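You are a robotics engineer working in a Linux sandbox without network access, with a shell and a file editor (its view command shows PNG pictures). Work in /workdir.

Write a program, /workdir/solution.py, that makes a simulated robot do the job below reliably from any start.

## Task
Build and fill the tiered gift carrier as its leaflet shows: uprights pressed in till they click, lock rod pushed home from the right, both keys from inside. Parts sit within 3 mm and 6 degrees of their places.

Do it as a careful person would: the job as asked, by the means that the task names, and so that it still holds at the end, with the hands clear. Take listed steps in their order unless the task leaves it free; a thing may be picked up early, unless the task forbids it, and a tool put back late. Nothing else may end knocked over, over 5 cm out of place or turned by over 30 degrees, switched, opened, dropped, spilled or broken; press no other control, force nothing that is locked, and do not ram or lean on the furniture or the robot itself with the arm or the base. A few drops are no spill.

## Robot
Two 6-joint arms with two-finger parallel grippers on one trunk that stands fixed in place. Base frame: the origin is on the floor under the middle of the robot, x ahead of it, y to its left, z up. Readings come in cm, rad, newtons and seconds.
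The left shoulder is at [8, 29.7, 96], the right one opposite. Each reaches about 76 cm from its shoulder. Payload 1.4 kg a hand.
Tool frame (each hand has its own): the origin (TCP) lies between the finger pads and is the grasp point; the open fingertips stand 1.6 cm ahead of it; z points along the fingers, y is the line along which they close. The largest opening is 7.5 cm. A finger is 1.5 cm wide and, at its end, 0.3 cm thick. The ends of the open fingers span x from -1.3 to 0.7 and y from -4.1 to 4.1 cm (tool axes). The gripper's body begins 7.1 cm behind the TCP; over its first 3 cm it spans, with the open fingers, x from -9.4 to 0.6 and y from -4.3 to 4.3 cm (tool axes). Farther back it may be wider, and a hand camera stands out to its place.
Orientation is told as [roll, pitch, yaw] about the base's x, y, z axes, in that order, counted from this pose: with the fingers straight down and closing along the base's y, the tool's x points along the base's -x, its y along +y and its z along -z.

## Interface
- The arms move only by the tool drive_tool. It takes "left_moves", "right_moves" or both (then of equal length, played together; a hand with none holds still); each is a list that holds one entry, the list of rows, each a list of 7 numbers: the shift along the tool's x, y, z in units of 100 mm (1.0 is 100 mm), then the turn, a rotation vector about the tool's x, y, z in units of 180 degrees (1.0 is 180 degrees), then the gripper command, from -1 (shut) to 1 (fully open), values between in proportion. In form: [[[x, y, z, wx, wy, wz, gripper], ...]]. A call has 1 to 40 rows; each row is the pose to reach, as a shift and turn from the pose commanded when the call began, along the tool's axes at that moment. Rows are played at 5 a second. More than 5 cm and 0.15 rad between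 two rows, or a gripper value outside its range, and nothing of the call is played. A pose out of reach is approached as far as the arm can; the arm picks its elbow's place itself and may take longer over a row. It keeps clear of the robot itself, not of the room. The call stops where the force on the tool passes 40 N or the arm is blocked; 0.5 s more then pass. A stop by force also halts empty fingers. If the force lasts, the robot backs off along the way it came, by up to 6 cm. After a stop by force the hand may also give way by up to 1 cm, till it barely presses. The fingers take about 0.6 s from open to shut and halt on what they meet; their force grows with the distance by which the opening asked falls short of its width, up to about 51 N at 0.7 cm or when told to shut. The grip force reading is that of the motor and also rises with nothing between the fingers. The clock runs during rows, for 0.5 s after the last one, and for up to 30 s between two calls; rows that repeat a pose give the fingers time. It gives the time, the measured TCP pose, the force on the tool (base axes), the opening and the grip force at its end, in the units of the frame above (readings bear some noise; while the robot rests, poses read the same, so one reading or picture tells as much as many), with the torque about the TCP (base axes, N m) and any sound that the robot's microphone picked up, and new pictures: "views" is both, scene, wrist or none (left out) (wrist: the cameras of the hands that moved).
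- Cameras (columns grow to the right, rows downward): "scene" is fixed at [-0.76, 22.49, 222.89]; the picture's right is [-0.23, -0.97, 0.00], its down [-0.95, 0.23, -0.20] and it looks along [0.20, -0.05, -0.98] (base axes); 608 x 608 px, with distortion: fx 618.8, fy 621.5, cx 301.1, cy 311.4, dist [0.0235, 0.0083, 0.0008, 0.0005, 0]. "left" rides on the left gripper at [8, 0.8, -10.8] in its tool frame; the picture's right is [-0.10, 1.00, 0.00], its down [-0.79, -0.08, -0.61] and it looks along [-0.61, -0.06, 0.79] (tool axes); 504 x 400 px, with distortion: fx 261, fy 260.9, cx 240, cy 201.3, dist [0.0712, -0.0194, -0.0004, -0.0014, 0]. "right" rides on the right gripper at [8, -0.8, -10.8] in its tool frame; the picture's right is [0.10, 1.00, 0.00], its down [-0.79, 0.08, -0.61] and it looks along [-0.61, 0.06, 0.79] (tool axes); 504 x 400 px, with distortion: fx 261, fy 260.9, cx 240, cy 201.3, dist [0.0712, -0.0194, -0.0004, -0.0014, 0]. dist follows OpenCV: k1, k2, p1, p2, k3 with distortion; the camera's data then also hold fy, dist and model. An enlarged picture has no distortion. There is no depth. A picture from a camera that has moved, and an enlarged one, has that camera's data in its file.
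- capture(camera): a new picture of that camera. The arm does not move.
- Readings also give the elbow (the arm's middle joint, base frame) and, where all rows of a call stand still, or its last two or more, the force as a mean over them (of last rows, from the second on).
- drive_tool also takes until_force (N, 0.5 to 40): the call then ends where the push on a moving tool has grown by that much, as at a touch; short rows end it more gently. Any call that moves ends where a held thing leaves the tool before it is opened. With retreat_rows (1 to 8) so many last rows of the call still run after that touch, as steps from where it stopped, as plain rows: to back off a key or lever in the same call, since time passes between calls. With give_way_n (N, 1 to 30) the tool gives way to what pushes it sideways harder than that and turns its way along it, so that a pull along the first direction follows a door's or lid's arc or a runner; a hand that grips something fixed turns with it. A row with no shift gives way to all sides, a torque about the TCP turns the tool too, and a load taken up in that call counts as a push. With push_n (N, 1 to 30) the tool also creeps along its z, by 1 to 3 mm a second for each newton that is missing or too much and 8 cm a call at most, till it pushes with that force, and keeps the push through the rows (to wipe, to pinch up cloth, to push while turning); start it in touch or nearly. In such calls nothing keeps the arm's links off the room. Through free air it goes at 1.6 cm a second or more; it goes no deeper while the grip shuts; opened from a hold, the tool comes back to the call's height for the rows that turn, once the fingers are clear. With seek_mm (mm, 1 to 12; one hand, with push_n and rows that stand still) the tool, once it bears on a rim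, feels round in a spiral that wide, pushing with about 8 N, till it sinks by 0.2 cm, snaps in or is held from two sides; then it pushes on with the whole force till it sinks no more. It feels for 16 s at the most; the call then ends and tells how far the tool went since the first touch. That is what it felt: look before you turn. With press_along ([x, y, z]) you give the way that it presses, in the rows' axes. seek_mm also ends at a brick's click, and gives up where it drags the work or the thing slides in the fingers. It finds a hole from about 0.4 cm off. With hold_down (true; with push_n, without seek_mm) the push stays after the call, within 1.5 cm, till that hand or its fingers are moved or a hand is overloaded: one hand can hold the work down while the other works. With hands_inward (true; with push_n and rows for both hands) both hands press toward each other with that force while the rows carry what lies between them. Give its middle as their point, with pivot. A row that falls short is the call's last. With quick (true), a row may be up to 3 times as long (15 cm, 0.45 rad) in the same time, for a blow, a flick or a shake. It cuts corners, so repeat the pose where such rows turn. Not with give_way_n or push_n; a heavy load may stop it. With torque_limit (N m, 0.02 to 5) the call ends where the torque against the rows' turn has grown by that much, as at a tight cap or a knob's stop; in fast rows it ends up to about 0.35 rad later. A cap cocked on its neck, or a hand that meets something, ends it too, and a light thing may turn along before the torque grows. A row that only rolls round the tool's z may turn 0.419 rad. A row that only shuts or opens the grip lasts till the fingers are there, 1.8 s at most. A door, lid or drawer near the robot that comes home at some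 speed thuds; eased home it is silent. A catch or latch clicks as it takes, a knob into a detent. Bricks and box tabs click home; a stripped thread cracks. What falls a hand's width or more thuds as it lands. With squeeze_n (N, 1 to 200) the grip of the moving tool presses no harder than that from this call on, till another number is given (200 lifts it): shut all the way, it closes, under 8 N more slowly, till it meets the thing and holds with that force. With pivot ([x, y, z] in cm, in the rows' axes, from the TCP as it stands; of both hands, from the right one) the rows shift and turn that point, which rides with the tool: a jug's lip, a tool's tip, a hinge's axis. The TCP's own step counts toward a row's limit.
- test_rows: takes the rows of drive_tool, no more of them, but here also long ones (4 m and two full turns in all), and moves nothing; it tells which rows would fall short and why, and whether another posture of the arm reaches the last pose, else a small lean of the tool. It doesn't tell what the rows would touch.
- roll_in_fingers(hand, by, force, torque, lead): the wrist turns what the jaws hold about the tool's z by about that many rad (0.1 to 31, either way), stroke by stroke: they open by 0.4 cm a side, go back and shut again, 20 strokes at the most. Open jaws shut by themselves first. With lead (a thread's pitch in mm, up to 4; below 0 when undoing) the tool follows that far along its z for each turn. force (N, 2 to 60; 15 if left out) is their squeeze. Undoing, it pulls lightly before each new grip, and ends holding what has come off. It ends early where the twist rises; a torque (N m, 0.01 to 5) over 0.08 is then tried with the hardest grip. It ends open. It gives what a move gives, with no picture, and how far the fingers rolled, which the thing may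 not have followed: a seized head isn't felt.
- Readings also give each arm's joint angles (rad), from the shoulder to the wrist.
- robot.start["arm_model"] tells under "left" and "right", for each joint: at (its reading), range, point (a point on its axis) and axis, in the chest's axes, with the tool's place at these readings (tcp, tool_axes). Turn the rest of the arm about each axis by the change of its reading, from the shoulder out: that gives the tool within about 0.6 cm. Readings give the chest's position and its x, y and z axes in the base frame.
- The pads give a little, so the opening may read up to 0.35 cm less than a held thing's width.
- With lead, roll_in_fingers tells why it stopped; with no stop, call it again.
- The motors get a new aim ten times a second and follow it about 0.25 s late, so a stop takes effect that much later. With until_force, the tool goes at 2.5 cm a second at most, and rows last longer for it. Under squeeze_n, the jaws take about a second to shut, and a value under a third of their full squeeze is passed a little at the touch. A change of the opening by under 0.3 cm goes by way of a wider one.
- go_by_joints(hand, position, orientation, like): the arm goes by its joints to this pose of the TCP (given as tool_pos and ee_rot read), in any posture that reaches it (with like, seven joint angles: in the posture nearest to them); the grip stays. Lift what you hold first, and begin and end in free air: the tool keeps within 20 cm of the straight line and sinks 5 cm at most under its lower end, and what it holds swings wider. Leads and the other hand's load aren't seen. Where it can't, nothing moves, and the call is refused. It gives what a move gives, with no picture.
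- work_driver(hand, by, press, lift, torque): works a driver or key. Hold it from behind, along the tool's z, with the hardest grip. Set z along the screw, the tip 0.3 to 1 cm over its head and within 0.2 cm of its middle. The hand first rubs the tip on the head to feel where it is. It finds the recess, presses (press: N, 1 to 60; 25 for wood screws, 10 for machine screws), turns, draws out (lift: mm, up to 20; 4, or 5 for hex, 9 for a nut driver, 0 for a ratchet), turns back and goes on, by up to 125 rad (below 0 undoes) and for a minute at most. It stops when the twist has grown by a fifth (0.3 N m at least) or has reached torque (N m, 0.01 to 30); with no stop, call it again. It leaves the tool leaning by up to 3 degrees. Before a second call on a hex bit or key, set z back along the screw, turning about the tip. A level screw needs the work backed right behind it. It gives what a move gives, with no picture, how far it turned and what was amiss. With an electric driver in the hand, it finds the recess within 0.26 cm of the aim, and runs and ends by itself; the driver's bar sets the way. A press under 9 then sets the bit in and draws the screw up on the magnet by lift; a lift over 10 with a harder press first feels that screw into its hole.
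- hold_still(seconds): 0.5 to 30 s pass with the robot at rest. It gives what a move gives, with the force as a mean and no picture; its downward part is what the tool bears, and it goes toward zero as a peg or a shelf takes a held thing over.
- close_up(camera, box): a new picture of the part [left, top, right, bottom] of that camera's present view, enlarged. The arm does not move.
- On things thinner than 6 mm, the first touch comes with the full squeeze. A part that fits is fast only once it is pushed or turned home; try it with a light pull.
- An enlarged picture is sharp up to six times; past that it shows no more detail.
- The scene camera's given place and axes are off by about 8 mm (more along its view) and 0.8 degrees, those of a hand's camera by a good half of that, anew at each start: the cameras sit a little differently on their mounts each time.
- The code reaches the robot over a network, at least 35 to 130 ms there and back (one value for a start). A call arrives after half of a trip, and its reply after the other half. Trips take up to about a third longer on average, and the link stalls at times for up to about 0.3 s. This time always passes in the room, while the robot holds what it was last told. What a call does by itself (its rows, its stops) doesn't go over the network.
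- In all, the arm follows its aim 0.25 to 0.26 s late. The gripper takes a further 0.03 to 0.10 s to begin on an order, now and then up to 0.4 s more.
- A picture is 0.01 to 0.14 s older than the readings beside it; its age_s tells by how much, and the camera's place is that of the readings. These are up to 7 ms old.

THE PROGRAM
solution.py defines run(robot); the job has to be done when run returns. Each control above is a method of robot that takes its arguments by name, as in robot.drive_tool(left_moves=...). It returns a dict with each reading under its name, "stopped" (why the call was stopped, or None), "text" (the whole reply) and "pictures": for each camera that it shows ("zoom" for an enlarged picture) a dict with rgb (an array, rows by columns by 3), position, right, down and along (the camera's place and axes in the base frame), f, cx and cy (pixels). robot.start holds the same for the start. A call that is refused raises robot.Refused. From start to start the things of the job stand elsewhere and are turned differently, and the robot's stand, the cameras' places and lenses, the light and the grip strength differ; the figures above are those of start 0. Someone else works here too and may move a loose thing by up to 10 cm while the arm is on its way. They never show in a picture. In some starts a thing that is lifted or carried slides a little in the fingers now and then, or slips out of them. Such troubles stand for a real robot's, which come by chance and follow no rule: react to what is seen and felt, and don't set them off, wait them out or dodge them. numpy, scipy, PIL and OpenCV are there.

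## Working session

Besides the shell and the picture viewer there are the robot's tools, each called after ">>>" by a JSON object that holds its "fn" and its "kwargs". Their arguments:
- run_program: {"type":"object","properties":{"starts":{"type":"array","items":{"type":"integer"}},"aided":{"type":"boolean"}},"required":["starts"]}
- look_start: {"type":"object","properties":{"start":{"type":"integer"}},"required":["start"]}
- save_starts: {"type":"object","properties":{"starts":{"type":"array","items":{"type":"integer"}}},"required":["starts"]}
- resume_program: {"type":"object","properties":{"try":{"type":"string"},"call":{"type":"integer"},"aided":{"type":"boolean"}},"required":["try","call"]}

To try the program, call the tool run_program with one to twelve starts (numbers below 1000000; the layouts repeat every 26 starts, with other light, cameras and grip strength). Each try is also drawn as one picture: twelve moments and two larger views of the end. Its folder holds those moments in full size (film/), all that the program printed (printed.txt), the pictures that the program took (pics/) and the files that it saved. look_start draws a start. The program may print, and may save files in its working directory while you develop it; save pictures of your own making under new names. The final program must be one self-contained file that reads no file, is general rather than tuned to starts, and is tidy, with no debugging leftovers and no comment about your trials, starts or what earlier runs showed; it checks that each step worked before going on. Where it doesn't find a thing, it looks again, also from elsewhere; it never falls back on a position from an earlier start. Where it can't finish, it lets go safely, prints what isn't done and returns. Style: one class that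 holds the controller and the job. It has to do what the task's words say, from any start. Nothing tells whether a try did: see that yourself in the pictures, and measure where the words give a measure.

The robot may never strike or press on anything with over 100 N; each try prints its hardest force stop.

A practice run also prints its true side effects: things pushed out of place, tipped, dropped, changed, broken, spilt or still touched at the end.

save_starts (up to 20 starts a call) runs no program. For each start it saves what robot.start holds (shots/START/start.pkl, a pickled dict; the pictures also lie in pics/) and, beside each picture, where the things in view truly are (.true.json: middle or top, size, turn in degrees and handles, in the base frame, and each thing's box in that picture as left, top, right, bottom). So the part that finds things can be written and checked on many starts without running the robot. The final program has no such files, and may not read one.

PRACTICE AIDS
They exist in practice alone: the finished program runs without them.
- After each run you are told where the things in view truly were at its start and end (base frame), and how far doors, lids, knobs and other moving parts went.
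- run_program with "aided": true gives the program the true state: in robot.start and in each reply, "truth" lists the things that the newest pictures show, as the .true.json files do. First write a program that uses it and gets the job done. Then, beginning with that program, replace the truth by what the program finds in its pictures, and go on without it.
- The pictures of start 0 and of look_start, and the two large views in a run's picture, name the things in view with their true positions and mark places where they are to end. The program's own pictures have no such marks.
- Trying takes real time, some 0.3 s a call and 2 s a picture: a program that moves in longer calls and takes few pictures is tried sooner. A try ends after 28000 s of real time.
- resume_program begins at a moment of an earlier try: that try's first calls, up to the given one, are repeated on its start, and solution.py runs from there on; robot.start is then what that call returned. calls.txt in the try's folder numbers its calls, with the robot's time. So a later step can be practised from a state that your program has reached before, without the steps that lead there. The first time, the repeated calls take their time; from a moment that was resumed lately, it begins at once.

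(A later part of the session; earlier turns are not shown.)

```bash
cd /workdir && cat src/a_math.py src/b_shapes.py src/c_parts.py
```

```text
import math
from contextlib import suppress
from itertools import product
from types import SimpleNamespace as Record

import cv2
import numpy as np
from scipy.spatial import ConvexHull
from scipy.spatial.transform import Rotation

X, Y, Z = np.eye(3)
DEG = math.pi / 180
DOWN = np.diag([-1.0, 1.0, -1.0])


# ---------------------------------------------------------------- poses (4 x 4, cm)

def turn(vector):
    return cv2.Rodrigues(np.asarray(vector, float))[0]


def turn_of(matrix):
    return Rotation.from_matrix(matrix[:3, :3]).as_rotvec()


def pose(position=(0, 0, 0), rotation=None):
    result = np.eye(4)
    result[:3, 3] = position
    if rotation is not None:
        result[:3, :3] = rotation
    return result


def flat(x, y, z, yaw=0.0):
    return pose((x, y, z), turn(Z * yaw))


def yaw_of(frame):
    return math.atan2(frame[1, 0], frame[0, 0])


def inverse(frame):
    return pose(-frame[:3, :3].T @ frame[:3, 3], frame[:3, :3].T)


def apply(frame, points):
    return np.asarray(points, float) @ frame[:3, :3].T + frame[:3, 3]


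def shifted(frame, shift):
    return pose(frame[:3, 3] + shift, frame[:3, :3])


def blend(first, second, share):
    swing = turn(share * turn_of(second[:3, :3] @ first[:3, :3].T))
    return pose(first[:3, 3] + share * (second[:3, 3] - first[:3, 3]), swing @ first[:3, :3])


def apart(first, second):
    """Distance and angle between two poses."""
    return (np.linalg.norm(first[:3, 3] - second[:3, 3]),
            np.linalg.norm(turn_of(first[:3, :3].T @ second[:3, :3])))


def screw(twist):
    """The rigid motion of a twist (velocity at the origin, then turn)."""
    shift, spin = twist[:3], twist[3:]
    once = np.cross(spin, shift)
    return pose(shift + once / 2 + np.cross(spin, once) / 6, turn(spin))


def carried(frame):
    """The matrix that takes twists in a frame's own axes into the outer ones."""
    axes = frame[:3, :3]
    return np.block([[axes, np.cross(frame[:3, 3], axes.T).T], [np.zeros((3, 3)), axes]])


def freedom(frame, shifts, turns):
    """Twists (columns) of one standard deviation along and about the axes of a frame."""
    axes, pivot = frame[:3, :3].T, frame[:3, 3]
    columns = [np.r_[axis * size, 0, 0, 0] for axis, size in zip(axes, np.broadcast_to(shifts, 3)) if size]
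    columns += [np.r_[np.cross(pivot, axis), axis] * size * DEG
                for axis, size in zip(axes, np.broadcast_to(turns, 3)) if size]
    return np.array(columns).T


def among(thing, others):
    return any(thing is other for other in others)


def unit(vector):
    return np.asarray(vector, float) / np.linalg.norm(vector)


# ---------------------------------------------------------------- shapes: convex solids and the edges that a camera sees

def corners(low, high):
    return np.array([(x, y, z) for x in (low[0], high[0]) for y in (low[1], high[1]) for z in (low[2], high[2])], float)


def planes_of(points):
    """The faces of the convex hull as rows (normal, offset), negative inside."""
    return np.unique(np.round(ConvexHull(points).equations, 5), axis=0)


def box_edges(low, high, leave=()):
    """Edges of a box as (start, end, normal, normal, sharp), without those of the faces to leave."""
    edges = []
    for along in range(3):
        u, v = (along + 1) % 3, (along + 2) % 3
        for side_u in (-1, 1):
            for side_v in (-1, 1):
                first, second = side_u * np.eye(3)[u], side_v * np.eye(3)[v]
                if any(first @ face > 0.5 or second @ face > 0.5 for face in leave):
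                    continue
                start = np.where(first + second > 0, high, low).astype(float)
                end = start.copy()
                end[along] = high[along]
                edges.append((start, end, first, second, True))
    return edges


def outline(points, normal):
    """A closed line on a face."""
    return [(a, b, normal, normal, True) for a, b in zip(points, np.roll(points, -1, axis=0))]


def rectangle(centre, u, v, normal):
    centre = np.asarray(centre, float)
    return outline(np.array([centre - u - v, centre + u - v, centre + u + v, centre - u + v]), normal)


def ring(centre, axis, radius, sides=32):
    u = unit(np.cross(axis, Y if abs(axis[1]) < 0.9 else Z))
    angles = np.arange(sides)[:, None] * 2 * math.pi / sides
    return np.asarray(centre, float) + radius * (np.cos(angles) * u + np.sin(angles) * np.cross(axis, u))


def drum_edges(start, end, radius, rims=True, end_radius=None):
    """Rims of a cylinder or cone, and its side lines, which show only where they bound it."""
    start, end = np.asarray(start, float), np.asarray(end, float)
    axis = unit(end - start)
    rays = ring((0, 0, 0), axis, 1.0)
    rings = start + radius * rays, end + (end_radius or radius) * rays
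    sides = rays + np.roll(rays, -1, axis=0)
    sides /= np.linalg.norm(sides, axis=1)[:, None]
    edges = [(a, b, n, m, False) for a, b, n, m in zip(*rings, sides, np.roll(sides, 1, axis=0))]
    for points, face in zip(rings, (-axis, axis)) if rims else ():
        edges += [(a, b, face, n, True) for a, b, n in zip(points, np.roll(points, -1, axis=0), sides)]
    return edges


def drum(start, end, radius):
    axis = unit(np.subtract(end, start))
    return np.vstack([ring(start, axis, radius, 10), ring(end, axis, radius, 10)])


def skin_of(solid, spacing):
    """Points spread over the surface of a convex solid."""
    points = []
    for a, b, c in solid[ConvexHull(solid).simplices]:
        count = math.ceil(3 * max(np.linalg.norm(side) for side in (a - b, b - c, c - a)) / spacing)
        u, v = (grid.ravel() for grid in np.meshgrid(*[np.linspace(0, 1, count + 1)] * 2))
        points.append((a + u[:, None] * (b - a) + v[:, None] * (c - a))[u + v <= 1.001])
    points = np.vstack(points)
    points = points[np.argsort(-np.linalg.norm(points - solid.mean(0), axis=1))]
    return points[np.unique(np.round(points / spacing), axis=0, return_index=True)[1]]


def gap_to(points, bodies, limit=2.5):
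    """For each point, a lower bound of its distance to the bodies (shape, pose), up to the limit."""
    gaps = np.full(len(points), limit)
    for shape, frame in bodies:
        offsets = points - apply(frame, shape.middle)
        near = np.flatnonzero(np.einsum('ij,ij->i', offsets, offsets) < (shape.radius + limit) ** 2)
        if len(near):
            local = apply(inverse(frame), points[near]).T
            for planes in shape.solids:
                gaps[near] = np.minimum(gaps[near], (planes[:, :3] @ local + planes[:, 3:]).max(0))
    return gaps


def skins(bodies):
    return np.vstack([apply(frame, shape.skin) for shape, frame in bodies] + [np.zeros((0, 3))])


def gap_between(movers, bodies):
    """The clearance between two sets of bodies."""
    points, others = skins(movers), skins(bodies)
    others = others[((others > points.min(0) - 1) & (others < points.max(0) + 1)).all(1)]
    return min(gap_to(points, bodies).min(), gap_to(others, movers).min(initial=9))


def make_shape(solids, edges, spacing=0.35, grain=1.0, clarity=1.0):
    """Solids (corner lists) hide things and are kept clear of; edges are cut into sample points.

    `clarity` is the share of the edges that a picture can be expected to show.
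    """
    rows = []
    for start, end, first, second, sharp in edges:
        length = np.linalg.norm(end - start)
        count = max(1, round(length / spacing + 0.013))
        step = (end - start) / count
        rows += [np.r_[start + step * (k + 0.5), step, first, second, sharp] for k in range(count)]
    rows = np.array(rows).reshape(-1, 13)
    hull = np.vstack(solids)
    middle = (hull.min(0) + hull.max(0)) / 2
    return Record(solids=[planes_of(solid) for solid in solids], pieces=solids, hull=hull, middle=middle,
                  skin=np.vstack([skin_of(solid, grain) for solid in solids]) if grain else hull,
                  radius=np.linalg.norm(hull - middle, axis=1).max(), points=rows[:, :3], steps=rows[:, 3:6],
                  normals=(rows[:, 6:9], rows[:, 9:12]), sharp=rows[:, 12] > 0, clarity=clarity)


# ---------------------------------------------------------------- the parts and the robot's hand (cm)

def frame_solids(bottom, top):
    """The four walls of a tier."""
    return [corners((-8, -6, bottom), (8, -5.55, top)), corners((-8, 5.55, bottom), (8, 6, top)),
            corners((-8, -6, bottom), (-7.55, 6, top)), corners((7.55, -6, bottom), (8, 6, top))]


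def base_shape():
    slab = (-10.7, -6.6, 0.27), (10.7, 6.6, 1.8)
    edges = box_edges(*slab) + box_edges((-8, -6, 1.8), (8, 6, 2.39))
    for level in (1.8, 2.39):
        edges += rectangle((0, 0, level), X * 7.55, Y * 5.55, Z)
    for side in (-1, 1):
        edges += rectangle((side * 8.7, 0, 1.8), X * 0.615, Y * 1.26, Z)
    return make_shape([corners(*slab)] + frame_solids(1.8, 2.39), edges)


def tray_shape(hollows):
    edges = box_edges((-8, -6, 0.62), (8, 6, 4.48)) + hollows
    for level in (1.79, 4.48):
        edges += rectangle((0, 0, level), X * 7.55, Y * 5.55, Z)
    return make_shape([corners((-7.5, -5.5, 0), (7.5, 5.5, 1.79))] + frame_solids(0.62, 4.48), edges)


def round_tray_shape():
    wells = [ring((x, y, 1.79), Z, 2.18) for x in (-3.6, 3.6) for y in (-2.6, 2.6)]
    return tray_shape([edge for well in wells for edge in outline(well, Z)])


def slotted_tray_shape():
    return tray_shape([edge for x in (-4.6, 0, 4.6) for edge in rectangle((x, 0, 1.79), X * 1.575, Y * 4.285, Z)])


def lid_shape():
    plate, knob = ((-8, -6, 0.62), (8, 6, 1.17)), ((-1.39, -1.18, 1.17), (1.39, 1.18, 3.38))
    edges = box_edges(*plate) + box_edges(*knob)
    for inset in (0.885, 1.065):
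        edges += rectangle((0, 0, 1.17), X * (8 - inset), Y * (6 - inset), Z)
    for side in (-1, 1):
        edges += rectangle((side * 1.39, 0, 2.28), Y * 0.5, Z * 0.5, side * X)
    return make_shape([corners(*plate), corners(*knob)], edges)


def upright_shape():
    """The origin is on the lower shoulder; z runs up its length and x through its holes."""
    body = (-0.6, -1.8, 0), (0.6, 1.8, 14.72)
    foot = (-0.6, -1.21, -1.09), (0.6, 1.21, 0)
    head = (-0.6, -0.99, 14.72), (0.6, 0.99, 17.31)
    edges = [edge for box in (body, foot, head) for edge in box_edges(*box, leave=(Z, -Z))]
    edges += rectangle((0, 0, -1.24), X * 0.45, Y * 1.06, -Z) + rectangle((0, 0, 17.56), X * 0.35, Y * 0.74, Z)
    for side in (-1, 1):
        for level, half in ((10.1, 0.425), (16.3, 0.38)):
            edges += rectangle((side * 0.6, 0, level), Y * half, Z * half, side * X)
        for level, inner, face in ((0, 1.21, -Z), (14.72, 0.99, Z)):
            outer = np.array([0.6, side * 1.8, level])
            edges.append((outer, outer - 1.2 * X, face, side * Y, True))
            edges += [(np.array([x, side * inner, level]), np.array([x, side * 1.8, level]), face, X * x / 0.6, True)
                      for x in (-0.6, 0.6)]
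    return make_shape([corners(*body), corners(*foot), corners(*head)], edges, 0.25)


def bar_shape():
    plank = (-10.7, -1.8, 0), (10.7, 1.8, 1.2)
    holes = [edge for x in (-8.7, 8.7) for edge in rectangle((x, 0, 1.2), X * 0.665, Y * 1.05, Z)]
    return make_shape([corners(*plank)], box_edges(*plank) + holes, 0.25)


def key_shape():
    """The origin is under the head's shoulder; the shank points along x."""
    head, shank = ((-1.16, -0.7, 0), (0, 0.7, 1.6)), ((0, -0.3, 0.03), (2.07, 0.3, 0.63))
    return make_shape([corners(*head), corners(*shank)], box_edges(*head) + box_edges(*shank, leave=(-X,)), 0.1, 0.5)


def rod_shape():
    """The origin is on the axis at the head's shoulder; the tip points along -x."""
    neck, tip, head = -18.95 * X, -19.45 * X, (0.15 * X, 1.9 * X)
    edges = drum_edges(0 * X, neck, 0.29, False) + drum_edges(neck, tip, 0.29, False, 0.08) + drum_edges(*head, 0.75)
    return make_shape([drum(0 * X, neck, 0.27), drum(*head, 0.73)], edges, 0.2, clarity=0.75)


def tin_shape():
    edges = drum_edges(0.15 * Z, 2.5 * Z, 2.09)
    edges += [edge for radius in (1.575, 1.695) for edge in outline(ring(2.6 * Z, Z, radius), Z)]
    return make_shape([drum(0 * Z, 2.5 * Z, 2.07)], edges)


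def finger_shape():
    brick = (-1.47, -4.17, 0.03), (1.47, 4.17, 2.16)
    return make_shape([corners(*brick)], box_edges(*brick), 0.2)


def jaw_shape(side):
    """One finger of a gripper in the tool frame, with its pad at y = 0."""
    def placed(points):
        return np.array(points, float) * (1, side, 1)

    back = placed([(0.65, 0.3, 1.57), (0.65, 0.77, -1.07), (0.65, 2.3, -4.76)])
    slope = placed([(0.65, 0, 1.57), (-0.6, 0, 1.57), (-5.16, 0.19, -3.6)])
    tip = placed([(0.65, 0.03, 1.6), (0.65, 0.27, 1.6)])
    edges = [(a, b, X, X, True) for a, b in ((back[0], back[1]), (back[1], back[2]), (tip[0], tip[1]))]
    edges += [(a, b, -side * Y, -side * Y, True) for a, b in zip(slope, slope[1:])]
    point = [(x, y, 1.58) for x in (-0.58, 0.62) for y in (0.02, 0.28)]
    knee = [(x, y, -1.0) for x in (-2.8, 0.62) for y in (0.12, 0.72)]
    root = [(x, y, z) for x, z in ((-6.1, -4.7), (0.62, -4.7)) for y in (0.25, 2.25)]
    solids = [placed(point + knee), placed(knee + root), placed(corners((-9.4, 0.2, -6.2), (0.62, 2.6, -4.75)))]
    return make_shape(solids, edges, 0.12, 0.9)


def palm_shape():
    camera = apply(pose((8.8, 0, -12.55), turn(-Y * 37.6 * DEG)), corners((-1.3, -2.1, -1.3), (1.3, 2.1, 1.3)))
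    return make_shape([corners((-9.4, -4.4, -8.8), (0.7, 4.4, -6.1)), corners((-9.3, -2.9, -14.7), (-1.5, 2.9, -8.8)),
                       corners((-1.5, -0.9, -13.3), (8, 0.9, -12.3)), camera], [], grain=1.6)


def wrist_shape():
    """The origin is where the last two axes meet; z points to the knuckle and x to the motor that stands out ahead."""
    knuckle, motor = drum((0, -3.6, 7.4), (0, 3.6, 7.4), 3.4), drum((3.5, 0, 0), (9.4, 0, 0), 3.3)
    bracket = np.vstack([corners((0, -2.6, 5), (3.5, 2.6, 9.5)), corners((3.5, -2.6, 0), (8.5, 2.6, 3))])
    return make_shape([knuckle, motor, bracket, corners((-3.4, -3.6, -3.6), (3.5, 3.6, 3.6))], [], grain=2.0)


def block(low, high, grain=3.0):
    return make_shape([corners(low, high)], [], grain=grain)


# ---------------------------------------------------------------- the kinds of parts and the ways to hold them

TIP = 1.6  # how far the fingertips stand ahead of the grasp point
EYE = np.array([8, 0, -10.8])  # where a hand's camera sits
TILTS = np.arange(-54, 55, 6) * DEG


def resting(shape, rotation=np.eye(3)):
    """The pose of a shape that lies on the plane z = 0, its footprint centred on the origin."""
    hull = shape.hull @ rotation.T
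    return pose(np.r_[-(hull.min(0) + hull.max(0))[:2] / 2, max(0, -hull[:, 2].min())], rotation)


def grips_of(rest, holds, tilts=TILTS, steep=0.0):
    """Tool poses in the part's frame, for holds (x, y, lowest height, heading of the jaws, width, cost) as it rests.

    `steep` is the cost of tilts at which the hand's camera sees the part only from its end.
    """
    grips = []
    for (x, y, floor, heading, width, cost), side, tilt in product(holds, (0, math.pi), tilts):
        axes = turn(Z * (heading + side - math.pi / 2)) @ turn(-Y * tilt) @ DOWN
        tip = np.r_[(x, y) + 0.4 * axes[:2, 2], floor + 0.65 * abs(math.sin(tilt))]
        cost += 0.5 * (tilt - 15 * DEG) ** 2 + steep * np.clip(tilt / (18 * DEG) - 1.4, 0, 1.2) ** 2
        grips.append(Record(tool=inverse(rest) @ pose(tip - TIP * axes[:, 2], axes), width=width, cost=cost))
    return grips


def leaned(tools, widths, lean):
    """Tool poses (..., 4, 4) tipped so that one jaw is lower, and raised so that it comes no lower than before."""
    axes = np.cross(Z, tools[..., :3, 1])
    swing = Rotation.from_rotvec(lean * axes.reshape(-1, 3)).as_matrix().reshape(*axes.shape, 3)
    pivots = tools[..., :3, 3] + (TIP - 0.5) * tools[..., :3, 2]
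    result = tools.copy()
    result[..., :3, :3] = swing @ tools[..., :3, :3]
    result[..., :3, 3] = pivots - (TIP - 0.5) * result[..., :3, 2]
    result[..., 2, 3] += (widths / 2 + 0.3) * abs(math.sin(lean)) - 0.5 * (1 - math.cos(lean))
    return result


def make_kind(shape, colours, holds, turns=2, axis=Z, rotation=np.eye(3), squeeze=200, tilts=TILTS, steep=0.0, leans=(),
              pushes=(), play=(0.06, 0.5), engaged=0.3, haze=0.0):
    """A kind of part. It looks the same in so many `turns` about its `axis`, and rests on the table in this `rotation`.

    `play` is how far (cm, degrees) it can move in its place, and `engaged` how near to there it may be let go.
    `haze` is the doubt (cm) about its distance from a hand's camera that comes from judging that by its size.
    """
    rest = resting(shape, rotation)
    twins = [pose(rotation=turn(axis * 2 * math.pi * k / turns)) for k in range(turns)]
    grips = [grip for grip in grips_of(rest, holds, tilts, steep)
             if gap_to(apply(grip.tool, [EYE]), [(shape, np.eye(4))], 9)[0] > 3.5]
    return Record(shape=shape, colours=colours, rest=rest, grips=grips, twins=twins, squeeze=squeeze, play=play,
                  even=turns > 1 and abs((rotation @ axis)[2]) > 0.9, pushes=grips_of(rest, pushes), haze=haze,
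                  leans=np.r_[0, leans, np.negative(leans)] * DEG, engaged=engaged)


def all_kinds():
    along, across = 0.0, math.pi / 2
    walls = [(x, -5.775, 2.7, across, 0.45, 0.02 * x * x) for x in (-4, -2, 0, 2, 4)]
    walls += [(7.775, y, 2.7, along, 0.45, 1.0) for y in (-3.9, 3.9)]
    return dict(
        base=make_kind(base_shape(), ['wood'], []),
        round=make_kind(round_tray_shape(), ['red', 'gold'], walls),
        slotted=make_kind(slotted_tray_shape(), ['red', 'gold'], walls),
        lid=make_kind(lid_shape(), ['red', 'gold'], [(0, 0, 1.6, across, 2.36, 0), (0, 0, 1.6, along, 2.78, 0)]),
        bar=make_kind(
            bar_shape(), ['wood'],
            [(x, 0, 0.12, across, 3.6, 0.015 * x * x) for x in (0, 3, 6, 8, 9.5)] + [(10.03, 0, 0.2, along, 1.33, 2.0)],
            leans=(5, 10, 15), play=(0.04, 0.3), engaged=0.8),
        upright=make_kind(
            upright_shape(), ['wood'], [(x, 0, 0.12, across, 3.6, 0.02 * (x + 1.5) ** 2) for x in (-4, -1.5, 1, 3.5)],
            rotation=turn(Y * math.pi / 2), tilts=np.r_[-48:-20:3, 21:49:3] * DEG, play=(0.03, 0.3), engaged=0.9),
        rod=make_kind(
            rod_shape(), ['gold', 'wood'], [(9.75, 0, 0.12, across, 1.45, 0), (7.0, 0, 0.1, across, 0.58, 1.0)],
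            turns=24, axis=X, rotation=turn(-Y * 1.35 * DEG), leans=(7, 14, 21, 28), play=(0.08, 0.3), engaged=0.6,
            pushes=[(11.3, 0, 0.1, heading, 0, 0) for heading in (along, across)], haze=0.15),
        finger=make_kind(
            finger_shape(), None, [(0, y, 1.25, along, 2.97, 0.05 * y * y) for y in (0, 2)],
            squeeze=25, steep=1.5, leans=(7, 12), play=(0.06, 1), engaged=0.4, haze=0.2),
        tin=make_kind(
            tin_shape(), None, [(0, 0, 1.35, along, 4.18, 0), (0, 0, 1.65, along, 4.18, 0.4)],
            turns=24, squeeze=25, steep=1.0, leans=(6, 10), engaged=0.5, haze=0.12),
        key=make_kind(
            key_shape(), ['gold'], [(-1.05, 0, 0.4, across, 1.4, 0), (-1.04, 0, 0.8, along, 1.16, 1.5)],
            turns=1, squeeze=25, play=(0.06, 2), engaged=0.2, haze=0.2,
            pushes=[(-2.3, 0, 0.55, heading * DEG, 0, 0) for heading in range(0, 180, 30)]))
```

```bash
cd /workdir && cat src/d_fit.py src/e_arm.py src/e_find.py
```

```text
# ---------------------------------------------------------------- fitting shapes to pictures

BINS = 8


def camera_frame(picture):
    axes = np.array([picture['right'], picture['down'], picture['along']], float).T
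    return pose(picture['position'], Rotation.from_matrix(axes).as_matrix())


def lens_of(picture):
    return Record(f=picture['f'], centre=np.array([picture['cx'], picture['cy']]),
                  size=np.array(np.shape(picture['rgb'])[1::-1]))


def make_view(picture, frame):
    """A picture with its camera and its colour gradients."""
    rgb = np.asarray(picture['rgb'])
    tone = cv2.GaussianBlur(np.log(rgb.astype(np.float32) + 25), (0, 0), 0.9)
    return Record(rgb=rgb, tone=tone, frame=frame, maps={}, **vars(lens_of(picture)),
                  slopes=[cv2.Sobel(tone, cv2.CV_32F, dx, 1 - dx, scale=1 / 8) for dx in (1, 0)])


def project(view, points):
    local = apply(inverse(view.frame), points)
    return view.f * local[..., :2] / np.maximum(local[..., 2:], 0.5) + view.centre, local[..., 2]


def in_picture(view, points, margin=3):
    pixels, depth = project(view, points)
    return (depth > 3) & (pixels > margin).all(-1) & (pixels < view.size - 1 - margin).all(-1)


def pixel_rates(view, points):
    """How the points' pixels move (n, 2, 6) under a twist."""
    local = apply(inverse(view.frame), points)
    axes = view.frame[:3, :3].T
    shift = view.f / local[:, 2, None, None] * (axes[:2] - (local[:, :2] / local[:, 2:])[..., None] * axes[2])
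    return np.concatenate([shift, np.cross(points[:, None], shift)], axis=2)


def hidden(eye, points, bodies):
    """Which points lie behind one of the bodies (shape, pose), seen from the eye; its own housing aside."""
    result = np.zeros(len(points), bool)
    for shape, frame in bodies:
        back = inverse(frame)
        start = apply(back, eye)
        rays = apply(back, points) - start
        reach = np.clip(rays @ (shape.middle - start) / (rays * rays).sum(1), 0, 1)
        near = np.flatnonzero(np.linalg.norm(start + reach[:, None] * rays - shape.middle, axis=1) < shape.radius)
        for planes in shape.solids if len(near) else ():
            heights = planes[:, :3] @ start + planes[:, 3] + 0.02
            if heights.max() > 2.5:
                rates = rays[near] @ planes[:, :3].T + 1e-9
                cuts = -heights / rates
                enters, leaves = np.where(rates < 0, cuts, 0).max(1), np.where(rates > 0, cuts, 1).min(1)
                result[near] |= np.maximum(enters, 0) < np.minimum(leaves, 1)
    return result


def visible_edges(view, bodies, others, margin=3):
    """Samples of the bodies' edges that the view shows, each weighted by its length in the picture."""
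    eye, found = view.frame[:3, 3], [np.zeros((0, 7))]
    for number, (shape, frame) in enumerate(bodies):
        sight = apply(inverse(frame), eye) - shape.points
        sight /= np.linalg.norm(sight, axis=1)[:, None]
        first, second = ((normal * sight).sum(1) for normal in shape.normals)
        shown = np.where(shape.sharp, np.maximum(first, second) > 0.12, first * second < 0)
        shown &= np.abs((shape.steps * sight).sum(1)) < 0.997 * np.linalg.norm(shape.steps, axis=1)
        found.append(np.c_[apply(frame, shape.points[shown]), shape.steps[shown] @ frame[:3, :3].T,
                           np.full(shown.sum(), number)])
    found = np.vstack(found)
    found = found[in_picture(view, found[:, :3], margin)]
    found = found[~hidden(eye, found[:, :3], list(bodies) + list(others))]
    rates = pixel_rates(view, found[:, :3])
    along = (rates[..., :3] @ found[:, 3:6, None])[..., 0]
    lengths = np.linalg.norm(along, axis=1)
    return Record(points=found[:, :3], pixels=project(view, found[:, :3])[0], rates=rates, owner=found[:, 6].astype(int),
                  normals=along[:, ::-1] * (-1, 1) / lengths[:, None], weight=np.minimum(lengths / 4, 1))


def edge_maps(view, blur):
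    """Per direction, how much edge lies within about `blur` pixels of each place."""
    if 'sharp' not in view.maps:
        gx, gy = view.slopes
        xx, xy, yy = (cv2.GaussianBlur(cv2.transform(a * b, np.ones((1, 3), np.float32)), (0, 0), 0.8)
                      for a, b in ((gx, gx), (gx, gy), (gy, gy)))
        view.maps['sharp'] = []
        for angle in np.arange(BINS) * math.pi / BINS:
            c, s = math.cos(angle), math.sin(angle)
            across = np.sqrt(np.maximum(c * c * xx + 2 * c * s * xy + s * s * yy, 0))
            along = np.sqrt(np.maximum(xx + yy - across * across, 0))
            excess = np.maximum(across - 2 * along, 0) ** 2
            view.maps['sharp'].append(excess / (excess + 0.04 ** 2))
    if blur not in view.maps:
        step = max(1, blur // 2)
        maps = []
        for sharp in view.maps['sharp']:
            small = cv2.resize(sharp, None, fx=1 / step, fy=1 / step, interpolation=cv2.INTER_AREA)
            near, around = (cv2.GaussianBlur(small, (0, 0), size / step) for size in (blur, 2 * blur + 3))
            maps.append(np.pad((near - 0.7 * around) * math.hypot(1, blur / 1.5), 1))
        view.maps[blur] = np.array(maps), step
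    return view.maps[blur]


def edge_steps(view, edges, reach):
    """For each sample, the distance along its normal to the likeliest edge, and that edge's strength."""
    offsets = np.arange(-math.ceil(2 * reach) - 1, math.ceil(2 * reach) + 1.1, 0.5)
    normals, sums = edges.normals[:, None], 0
    for side in (-2, 0, 2):
        spots = edges.pixels[:, None] + offsets[:, None] * normals + side * normals[..., ::-1] * (1, -1)
        sums = sums + sum(cv2.remap(slope, spots.astype(np.float32), None, cv2.INTER_CUBIC) * normals[..., k, None]
                          for k, slope in enumerate(view.slopes))
    strength = np.linalg.norm(sums, axis=2) / 3
    before, here, after = strength[:, :-2], strength[:, 1:-1], strength[:, 2:]
    worth = ((here > before) & (here >= after)) * here / (here + 0.1) * np.exp(-0.5 * (offsets[1:-1] / reach) ** 2)
    rows, best = np.arange(len(worth)), worth.argmax(1)
    before, here, after = before[rows, best], here[rows, best], after[rows, best]
    steps = offsets[1:-1][best] + 0.25 * (after - before) / np.maximum(2 * here - before - after, 1e-9)
    return steps, here ** 2 / (here ** 2 + 0.025 ** 2) * (worth.max(1) > 0)


def search(view, bodies, twists, others):
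    """Likely values of the freedoms, best first, from a swarm that settles on ever sharper edge maps."""
    random = np.random.default_rng(0)
    edges = visible_edges(view, bodies, others, -20)
    keep = np.argsort(random.random(len(edges.owner)) / edges.weight)[:300]
    if len(keep) < 8:
        return []
    rates = edges.rates[keep] @ twists[edges.owner[keep]]
    gains, axes = np.linalg.svd(rates.reshape(2 * len(keep), -1) / math.sqrt(len(keep)), full_matrices=False)[1:]
    count = min(7, (gains > 0.8).sum())
    if not count:
        return []
    gains, axes = gains[:count], axes[:count]
    rates, pixels = (rates @ axes.T).astype(np.float32), edges.pixels[keep].astype(np.float32)
    bins = np.round(np.arctan2(*edges.normals[keep].T[::-1]) / math.pi * BINS).astype(np.int32) % BINS

    def leaders(swarm, blur, number, gap):
        maps, step = edge_maps(view, blur)
        columns, rows = (np.clip((pixels[:, k] + 0.5 + swarm.astype(np.float32) @ rates[:, k].T) / step + 1,
                                 0, maps.shape[2 - k] - 1).astype(np.int32) for k in (0, 1))
        scores = maps.ravel()[(bins * maps.shape[1] + rows) * maps.shape[2] + columns].mean(1)
        order = swarm[np.argsort(0.003 * (swarm ** 2).sum(1) - scores)[:600]]
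        free, chosen = np.ones(len(order), bool), []
        while free.any() and len(chosen) < number:
            chosen.append(free.argmax())
            free &= np.linalg.norm((order - order[chosen[-1]]) * gains, axis=1) > gap
        return order[chosen]

    size = int(np.clip(150 * np.prod(np.maximum(gains / 2, 1)), 300, 1500))
    swarm = random.normal(size=(3 * size, count)) * 1.2
    for blur in [blur for blur in (16, 8, 4, 2) if blur <= max(2, gains[0] / 3)] + [1]:
        for spread in (1.2, 0.6):
            best = leaders(swarm, blur, 40, 0.7 * blur)
            noise = random.normal(size=(size, count)) * np.minimum(spread * blur / gains, 0.6) / math.sqrt(count / 3)
            parents = random.integers(len(best), size=size) * random.integers(1, 3, size) // 2
            swarm = np.vstack([best, best[parents] + noise])
    return list(leaders(swarm, 1, 3, 3.0) @ axes)


def settle(view, posed, twists, others, values, heeded):
    """Draw the bodies' edges onto those of the picture, starting from these values of the freedoms."""
    for reach in (3.0, 2.0, 1.5, 1.5):
        edges = visible_edges(view, posed(values), others)
        if len(edges.owner) < 8:
            return None
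        rows = (edges.normals[:, None] @ edges.rates @ twists[edges.owner])[:, 0]
        steps, trust = edge_steps(view, edges, reach)
        amounts = np.bincount(edges.owner, edges.weight, len(twists))
        share = trust * edges.weight * (heeded / (1 + amounts / 60))[edges.owner]
        change = np.zeros(len(values))
        for _ in range(4):
            weights = share / (1 + ((steps - rows @ change) / (0.6 * reach)) ** 2) ** 2
            information = rows.T @ (rows * weights[:, None]) + np.eye(len(values))
            change = np.linalg.solve(information, rows.T @ (weights * steps) - values)
        values = values + change
    support = np.bincount(edges.owner, edges.weight * trust * (np.abs(steps - rows @ change) < 1.5), len(twists))
    return Record(values=values, spread=np.linalg.inv(information), amounts=amounts,
                  matches=support / np.maximum(amounts, 5),
                  merit=support.sum() / (amounts.sum() + 10) - 0.003 * values @ values / len(twists))


def fit(view, posed, twists, others=(), least=0.0):
    """The values of the freedoms (each of unit variance) that lay the bodies' edges best on the view; or None.

    posed(values) gives the bodies (shape, pose), and twists (body, 6, freedom) how they move with the values.
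    A long way that ends in a middling fit is searched anew from there. Bodies that match less than `least` have no say.
    """
    def middles(values):
        return project(view, np.array([apply(frame, shape.middle) for shape, frame in posed(values)]))[0]

    start, best = np.zeros(twists.shape[2]), None
    for scale in (1.0, 0.5, 0.25):
        guesses = [start + scale * values for values in search(view, posed(start), scale * twists, others)] + [start]
        results = [best] + [settle(view, posed, twists, others, values, 1.0) for values in guesses]
        best = max((result for result in results if result), key=lambda result: result.merit, default=None)
        if best is None or best.amounts.sum() < 150 or not 0.4 < best.merit < 0.88:
            break
        start = best.values
        if np.abs(middles(start) - middles(0 * start)).max() < 6:
            break
    if best and best.matches.min() < least:
        return settle(view, posed, twists, others, best.values, best.matches >= least)
    return best


def fit_alone(view, shape, frame, twists, others=()):
    """The pose of one body that fits the view best."""
    result = fit(view, lambda values: [(shape, screw(twists @ values) @ frame)], twists[None], others)
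    return screw(twists @ result.values) @ frame if result else frame


# ---------------------------------------------------------------- the arm's geometry

JOINTS = [0, 1, 3, 4, 5, 6]
STIFFNESS = np.array([80, 80, 80, 11, 11, 11]) * 100.0
SQUARE = np.array([0, 0, 1, 1, 1, 0]) * math.pi / 2
INWARD = 1.22  # how far a shoulder may swing inward before the elbow meets the trunk


def chain(arm, angles):
    """The tool's pose, the joints' axes and points on them."""
    motion, axes, points = np.eye(4), [], []
    for axis, point, change in zip(arm.axes, arm.points, angles - arm.at):
        axes.append(motion[:3, :3] @ axis)
        points.append(apply(motion, point))
        swing = turn(axis * change)
        motion = motion @ pose(point - swing @ point, swing)
    return motion @ arm.tool, np.array(axes), np.array(points)


def make_arm(model, chest):
    """The arm's model, restated for the square posture: upper arm up, forearm ahead, fingers down."""
    arm = Record(at=np.array(model['at'])[JOINTS], axes=np.array([unit(model['axis'][k]) for k in JOINTS]),
                 points=apply(chest, np.array(model['point'])[JOINTS]),
                 tool=chest @ pose(model['tcp'], Rotation.from_matrix(np.array(model['tool_axes']).T).as_matrix()))
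    tool, axes, points = chain(arm, SQUARE)
    wrist = np.array([points[5, 0], points[5, 1], points[4, 2]])
    limits = np.array(model['range'])[JOINTS]
    limits[0, 1] = min(limits[0, 1], INWARD)
    return Record(at=SQUARE, axes=axes, points=points, tool=tool, wrist=wrist, range=limits,
                  wrist_in_tool=apply(inverse(tool), wrist))


def joint_angles(arm, tools):
    """The joint angles for tool poses (..., 4, 4), elbow up; not a number where a pose is too far."""
    foot, shoulder, elbow, knuckle = arm.points[:4]
    wrist = tools[..., :3, :3] @ arm.wrist_in_tool + tools[..., :3, 3] - foot
    heading = np.arctan2(wrist[..., 1], wrist[..., 0])
    rows = tools[..., :3, :3] @ DOWN
    cos, sin = np.cos(heading)[..., None], np.sin(heading)[..., None]
    out, across = cos * rows[..., 0, :] + sin * rows[..., 1, :], cos * rows[..., 1, :] - sin * rows[..., 0, :]
    pitch, roll = np.arctan2(out[..., 2], rows[..., 2, 2]), -np.arcsin(np.clip(across[..., 2], -1, 1))
    spin = np.arctan2(across[..., 0], across[..., 1])
    drop = knuckle[2] - arm.wrist[2]
    ahead = np.hypot(wrist[..., 0], wrist[..., 1]) + drop * np.sin(pitch) - (shoulder[0] - foot[0])
    above = wrist[..., 2] + drop * np.cos(pitch) - (shoulder[2] - foot[2])
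    upper, fore = np.linalg.norm(elbow - shoulder), np.linalg.norm(knuckle - elbow)
    cosine = (ahead ** 2 + above ** 2 - upper ** 2 - fore ** 2) / (2 * upper * fore)
    bend = np.arccos(np.where(np.abs(cosine) < 1, cosine, np.nan))
    lean = np.arctan2(ahead, above) - np.arctan2(fore * np.sin(bend), upper + fore * cosine)
    bend = bend - math.atan2(knuckle[0] - elbow[0], knuckle[2] - elbow[2])
    signs = np.sign(arm.axes[range(6), (2, 1, 1, 1, 0, 2)])
    return SQUARE + signs * np.stack([heading, lean, bend, pitch - lean - bend, roll, spin], axis=-1)


def swerved(arm, angles, shift):
    """The posture in which the tool is shifted by so much."""
    return joint_angles(arm, shifted(chain(arm, angles)[0], shift))


def joint_room(arm, tools):
    """How far the postures for the tool poses are from a joint limit, a stretched elbow or a locked wrist."""
    angles = joint_angles(arm, tools)
    room = np.minimum(angles - arm.range[:, 0], arm.range[:, 1] - angles).min(-1)
    room = np.minimum(room, np.minimum((angles[..., 2] - 0.4) / 2, 1.25 - np.abs(angles[..., 4] - SQUARE[4])))
    return np.nan_to_num(room, nan=-1.0)


def cramp(room):
    """What it costs to work with so little room in the joints."""
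    return 0.06 / np.maximum(room - 0.04, 0.01)


def error_twists(arm, angles):
    """How the true tool differs from its reading (6, 24), for errors of one standard deviation each.

    They are: the joints' zero points, their sag under weight, the arm's mounting, and what remains at the tool.
    """
    tool, axes, points = chain(arm, angles)
    joints = np.c_[np.cross(points, axes), axes].T * DEG
    levers = (np.cross(apply(tool, (-4, 0, -9)) - points, -Z) * axes).sum(1)
    return np.c_[joints * (1.0, 1.0, 1.0, 1.8, 1.8, 2.2), joints * levers * (0, 0.015, 0.02, 0.06, 0.06, 0.06),
                 freedom(pose(arm.points[0]), 0.12, 0.12), freedom(tool, 0.09, 0.18)]


def bends(arm, angles, point, force):
    """How far the joints' commands must lead them to press with a force (N) at a point."""
    _, axes, points = chain(arm, angles)
    return (np.cross(point - points, force) * axes).sum(1) / STIFFNESS


def tool_reading(reply, name):
    rotation = Rotation.from_euler('xyz', reply[name + '_ee_rot']).as_matrix() @ DOWN
    return pose(reply[name + '_tool_pos'], rotation), np.array(reply[name + '_joint angles'])[JOINTS]


# ---------------------------------------------------------------- finding things by their colour and outline

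COLOURS = dict(table=(0, 0, 0), shadow=(0, 0, -0.6), black=(0, 0, -1.5), white=(0.08, -0.08, 0.43),
               wood=(0.31, -0.12, -0.7), red=(0.9, -0.13, -0.63), gold=(0.23, -0.65, -0.2), orange=(0.38, -1.2, -0.2),
               blue=(-0.23, 0.25, -0.35), green=(-0.28, -0.39, -0.3))
CELL = 0.3
GRID = np.stack(np.meshgrid(np.arange(12, 80, CELL), np.arange(-75, 75, CELL)), axis=-1)


def from_above(view, image, height):
    """An image of the view, laid out over the level plane at that height; and which cells it covers."""
    points = np.dstack([GRID, np.full(GRID.shape[:2], height)])
    pixels = project(view, points)[0].astype(np.float32)
    return cv2.remap(image, pixels, None, cv2.INTER_LINEAR), in_picture(view, points)


def colour_map(view, height):
    """For each pixel the number of the nearest colour, taken relative to the colour of the table."""
    tone = np.log(cv2.GaussianBlur(view.rgb, (0, 0), 0.7).astype(np.float32) + 8)
    colour = np.dstack([tone[..., 0] - tone[..., 1], tone[..., 2] - tone[..., 1], tone.mean(2)])
    plan, covered = from_above(view, colour, height)
    grey = plan[covered & (GRID[..., 0] > 25) & (GRID[..., 0] < 62)]
    grey = grey[(np.abs(grey[:, :2]).max(1) < 0.25) & (grey[:, 2] > 4.0)]
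    colour -= np.median(grey, axis=0) if len(grey) > 100 else (-0.04, -0.02, 4.9)
    return np.argmin([(((colour - np.float32(entry)) * np.float32((1, 1, 0.4))) ** 2).sum(2)
                      for entry in COLOURS.values()], axis=0)


def paint(image, view, points):
    """Clear the image where the view shows the hull of the points."""
    pixels, depth = project(view, points)
    if depth.min() > 3:
        cv2.fillConvexPoly(image, cv2.convexHull(pixels.round().astype(np.int32)), 0)


def without(view, colours, bodies):
    """The colour map with these bodies painted over in the table's colour."""
    colours = colours.astype(np.uint8)
    for shape, frame in bodies:
        paint(colours, view, apply(frame, shape.hull))
    return colours


def stencils(shape, frame, sight):
    """Filters that take the mean over the shape's outline, as seen along the sight line, and over a band around it."""
    size, fine = 2 * math.ceil((shape.radius + 4) / CELL) + 1, CELL / 3
    inside = np.zeros((3 * size, 3 * size), np.uint8)
    for piece in shape.pieces:
        points = apply(frame, piece)
        cells = (points[:, :2] - points[:, 2:] * sight[:2] / sight[2]) / fine + 3 * size // 2
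        cv2.fillConvexPoly(inside, cv2.convexHull(cells.round().astype(np.int32)), 1)
    away = cv2.distanceTransform(1 - inside, cv2.DIST_L2, 3) * fine
    return [cv2.resize(np.float32(9 * area / area.sum()), (size, size), interpolation=cv2.INTER_AREA)
            for area in (inside, (away > 0.5) & (away < 1.7))]


def credit(view, wanted, shape, frame, others):
    """How well (0 to 1) the view bears out a body: by its edges in all directions, and by the wanted colour."""
    edges = visible_edges(view, [(shape, frame)], others)
    if len(edges.owner) < 8:
        return 0.0
    steps, trust = edge_steps(view, edges, 1.5)
    support, amount = edges.weight * trust * (np.abs(steps) < 1.5), edges.weight.sum()
    match = support.sum() / max(amount, 5)
    due, found = ((edges.normals * weights[:, None]).T @ edges.normals for weights in (edges.weight, support))
    weakest = np.linalg.eigvals(np.linalg.solve(due + np.eye(2), found + match * np.eye(2))).real.min()
    outside = np.ones(wanted.shape, np.uint8)
    for piece in shape.pieces:
        paint(outside, view, apply(frame, piece))
    away = cv2.distanceTransform(outside, cv2.DIST_L2, 3) * project(view, apply(frame, shape.middle))[1] / view.f
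    filled, spilt = (wanted[area].sum() / max(area.sum(), 1) for area in (away == 0, (away > 0.25) & (away < 1)))
    shown = in_picture(view, apply(frame, shape.hull)).mean()
    return (match + weakest) / 2 * (0.7 + 0.3 * shown) * min(1, 0.5 + filled) * (1 - spilt) * min(1, 0.6 + amount / 60)


def sightings(view, colours, kind, rest, names, height, others):
    """Where the view shows a part of this kind, in these colours, resting so at this height: (credit, pose)."""
    extent = np.ptp(apply(rest, kind.shape.hull), axis=0)
    wanted = np.isin(colours, [list(COLOURS).index(name) for name in names])
    layers, covered = from_above(view, np.float32(np.dstack([wanted, colours > 1])), height + extent[2] / 2)
    if layers[..., 0].sum() * CELL ** 2 < 0.08 * extent[0] * extent[1]:
        return []
    left, top, width, depth = cv2.boundingRect((layers[..., 0] > 0.3).astype(np.uint8))
    window = np.s_[max(top - 9, 0):top + depth + 9, max(left - 9, 0):left + width + 9]
    sight = np.r_[GRID[layers[..., 0] > 0.3].mean(0), height] - view.frame[:3, 3]
    yaws = np.arange(0, math.pi if kind.even else 2 * math.pi, np.clip(0.6 * extent[:2].min() / extent.max(), 0.05, 0.25))
    scores = []
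    for yaw in yaws:
        inside, around = stencils(kind.shape, flat(0, 0, -extent[2] / 2, yaw) @ rest, sight)
        scores.append(cv2.filter2D(layers[window][..., 0], -1, inside) - 1.5 * cv2.filter2D(layers[window][..., 1], -1, around))
    best, headings, found = np.max(scores, axis=0) * covered[window], yaws[np.argmax(scores, axis=0)], []
    while best.max() > 0.25 and len(found) < 4:
        cell = np.unravel_index(best.argmax(), best.shape)
        spot, tries = GRID[window][cell], []
        for swing in ([0] if kind.even else [0, math.pi]) + ([-0.4, 0.4] if extent.max() < 4 else []):
            frame = flat(*spot, height, headings[cell] + swing)
            twists = freedom(frame, (0.5, 0.5, 0.2), (0.3, 0.3, 5 if extent.max() > 6 else 10))
            frame = fit_alone(view, kind.shape, frame @ rest, twists, others)
            tries.append((credit(view, wanted, kind.shape, frame, others), frame))
        found.append(max(tries, key=lambda entry: entry[0]))
        best[np.linalg.norm(GRID[window] - spot, axis=2) < max(2.5, 0.45 * extent[:2].max())] = 0
    return found
```

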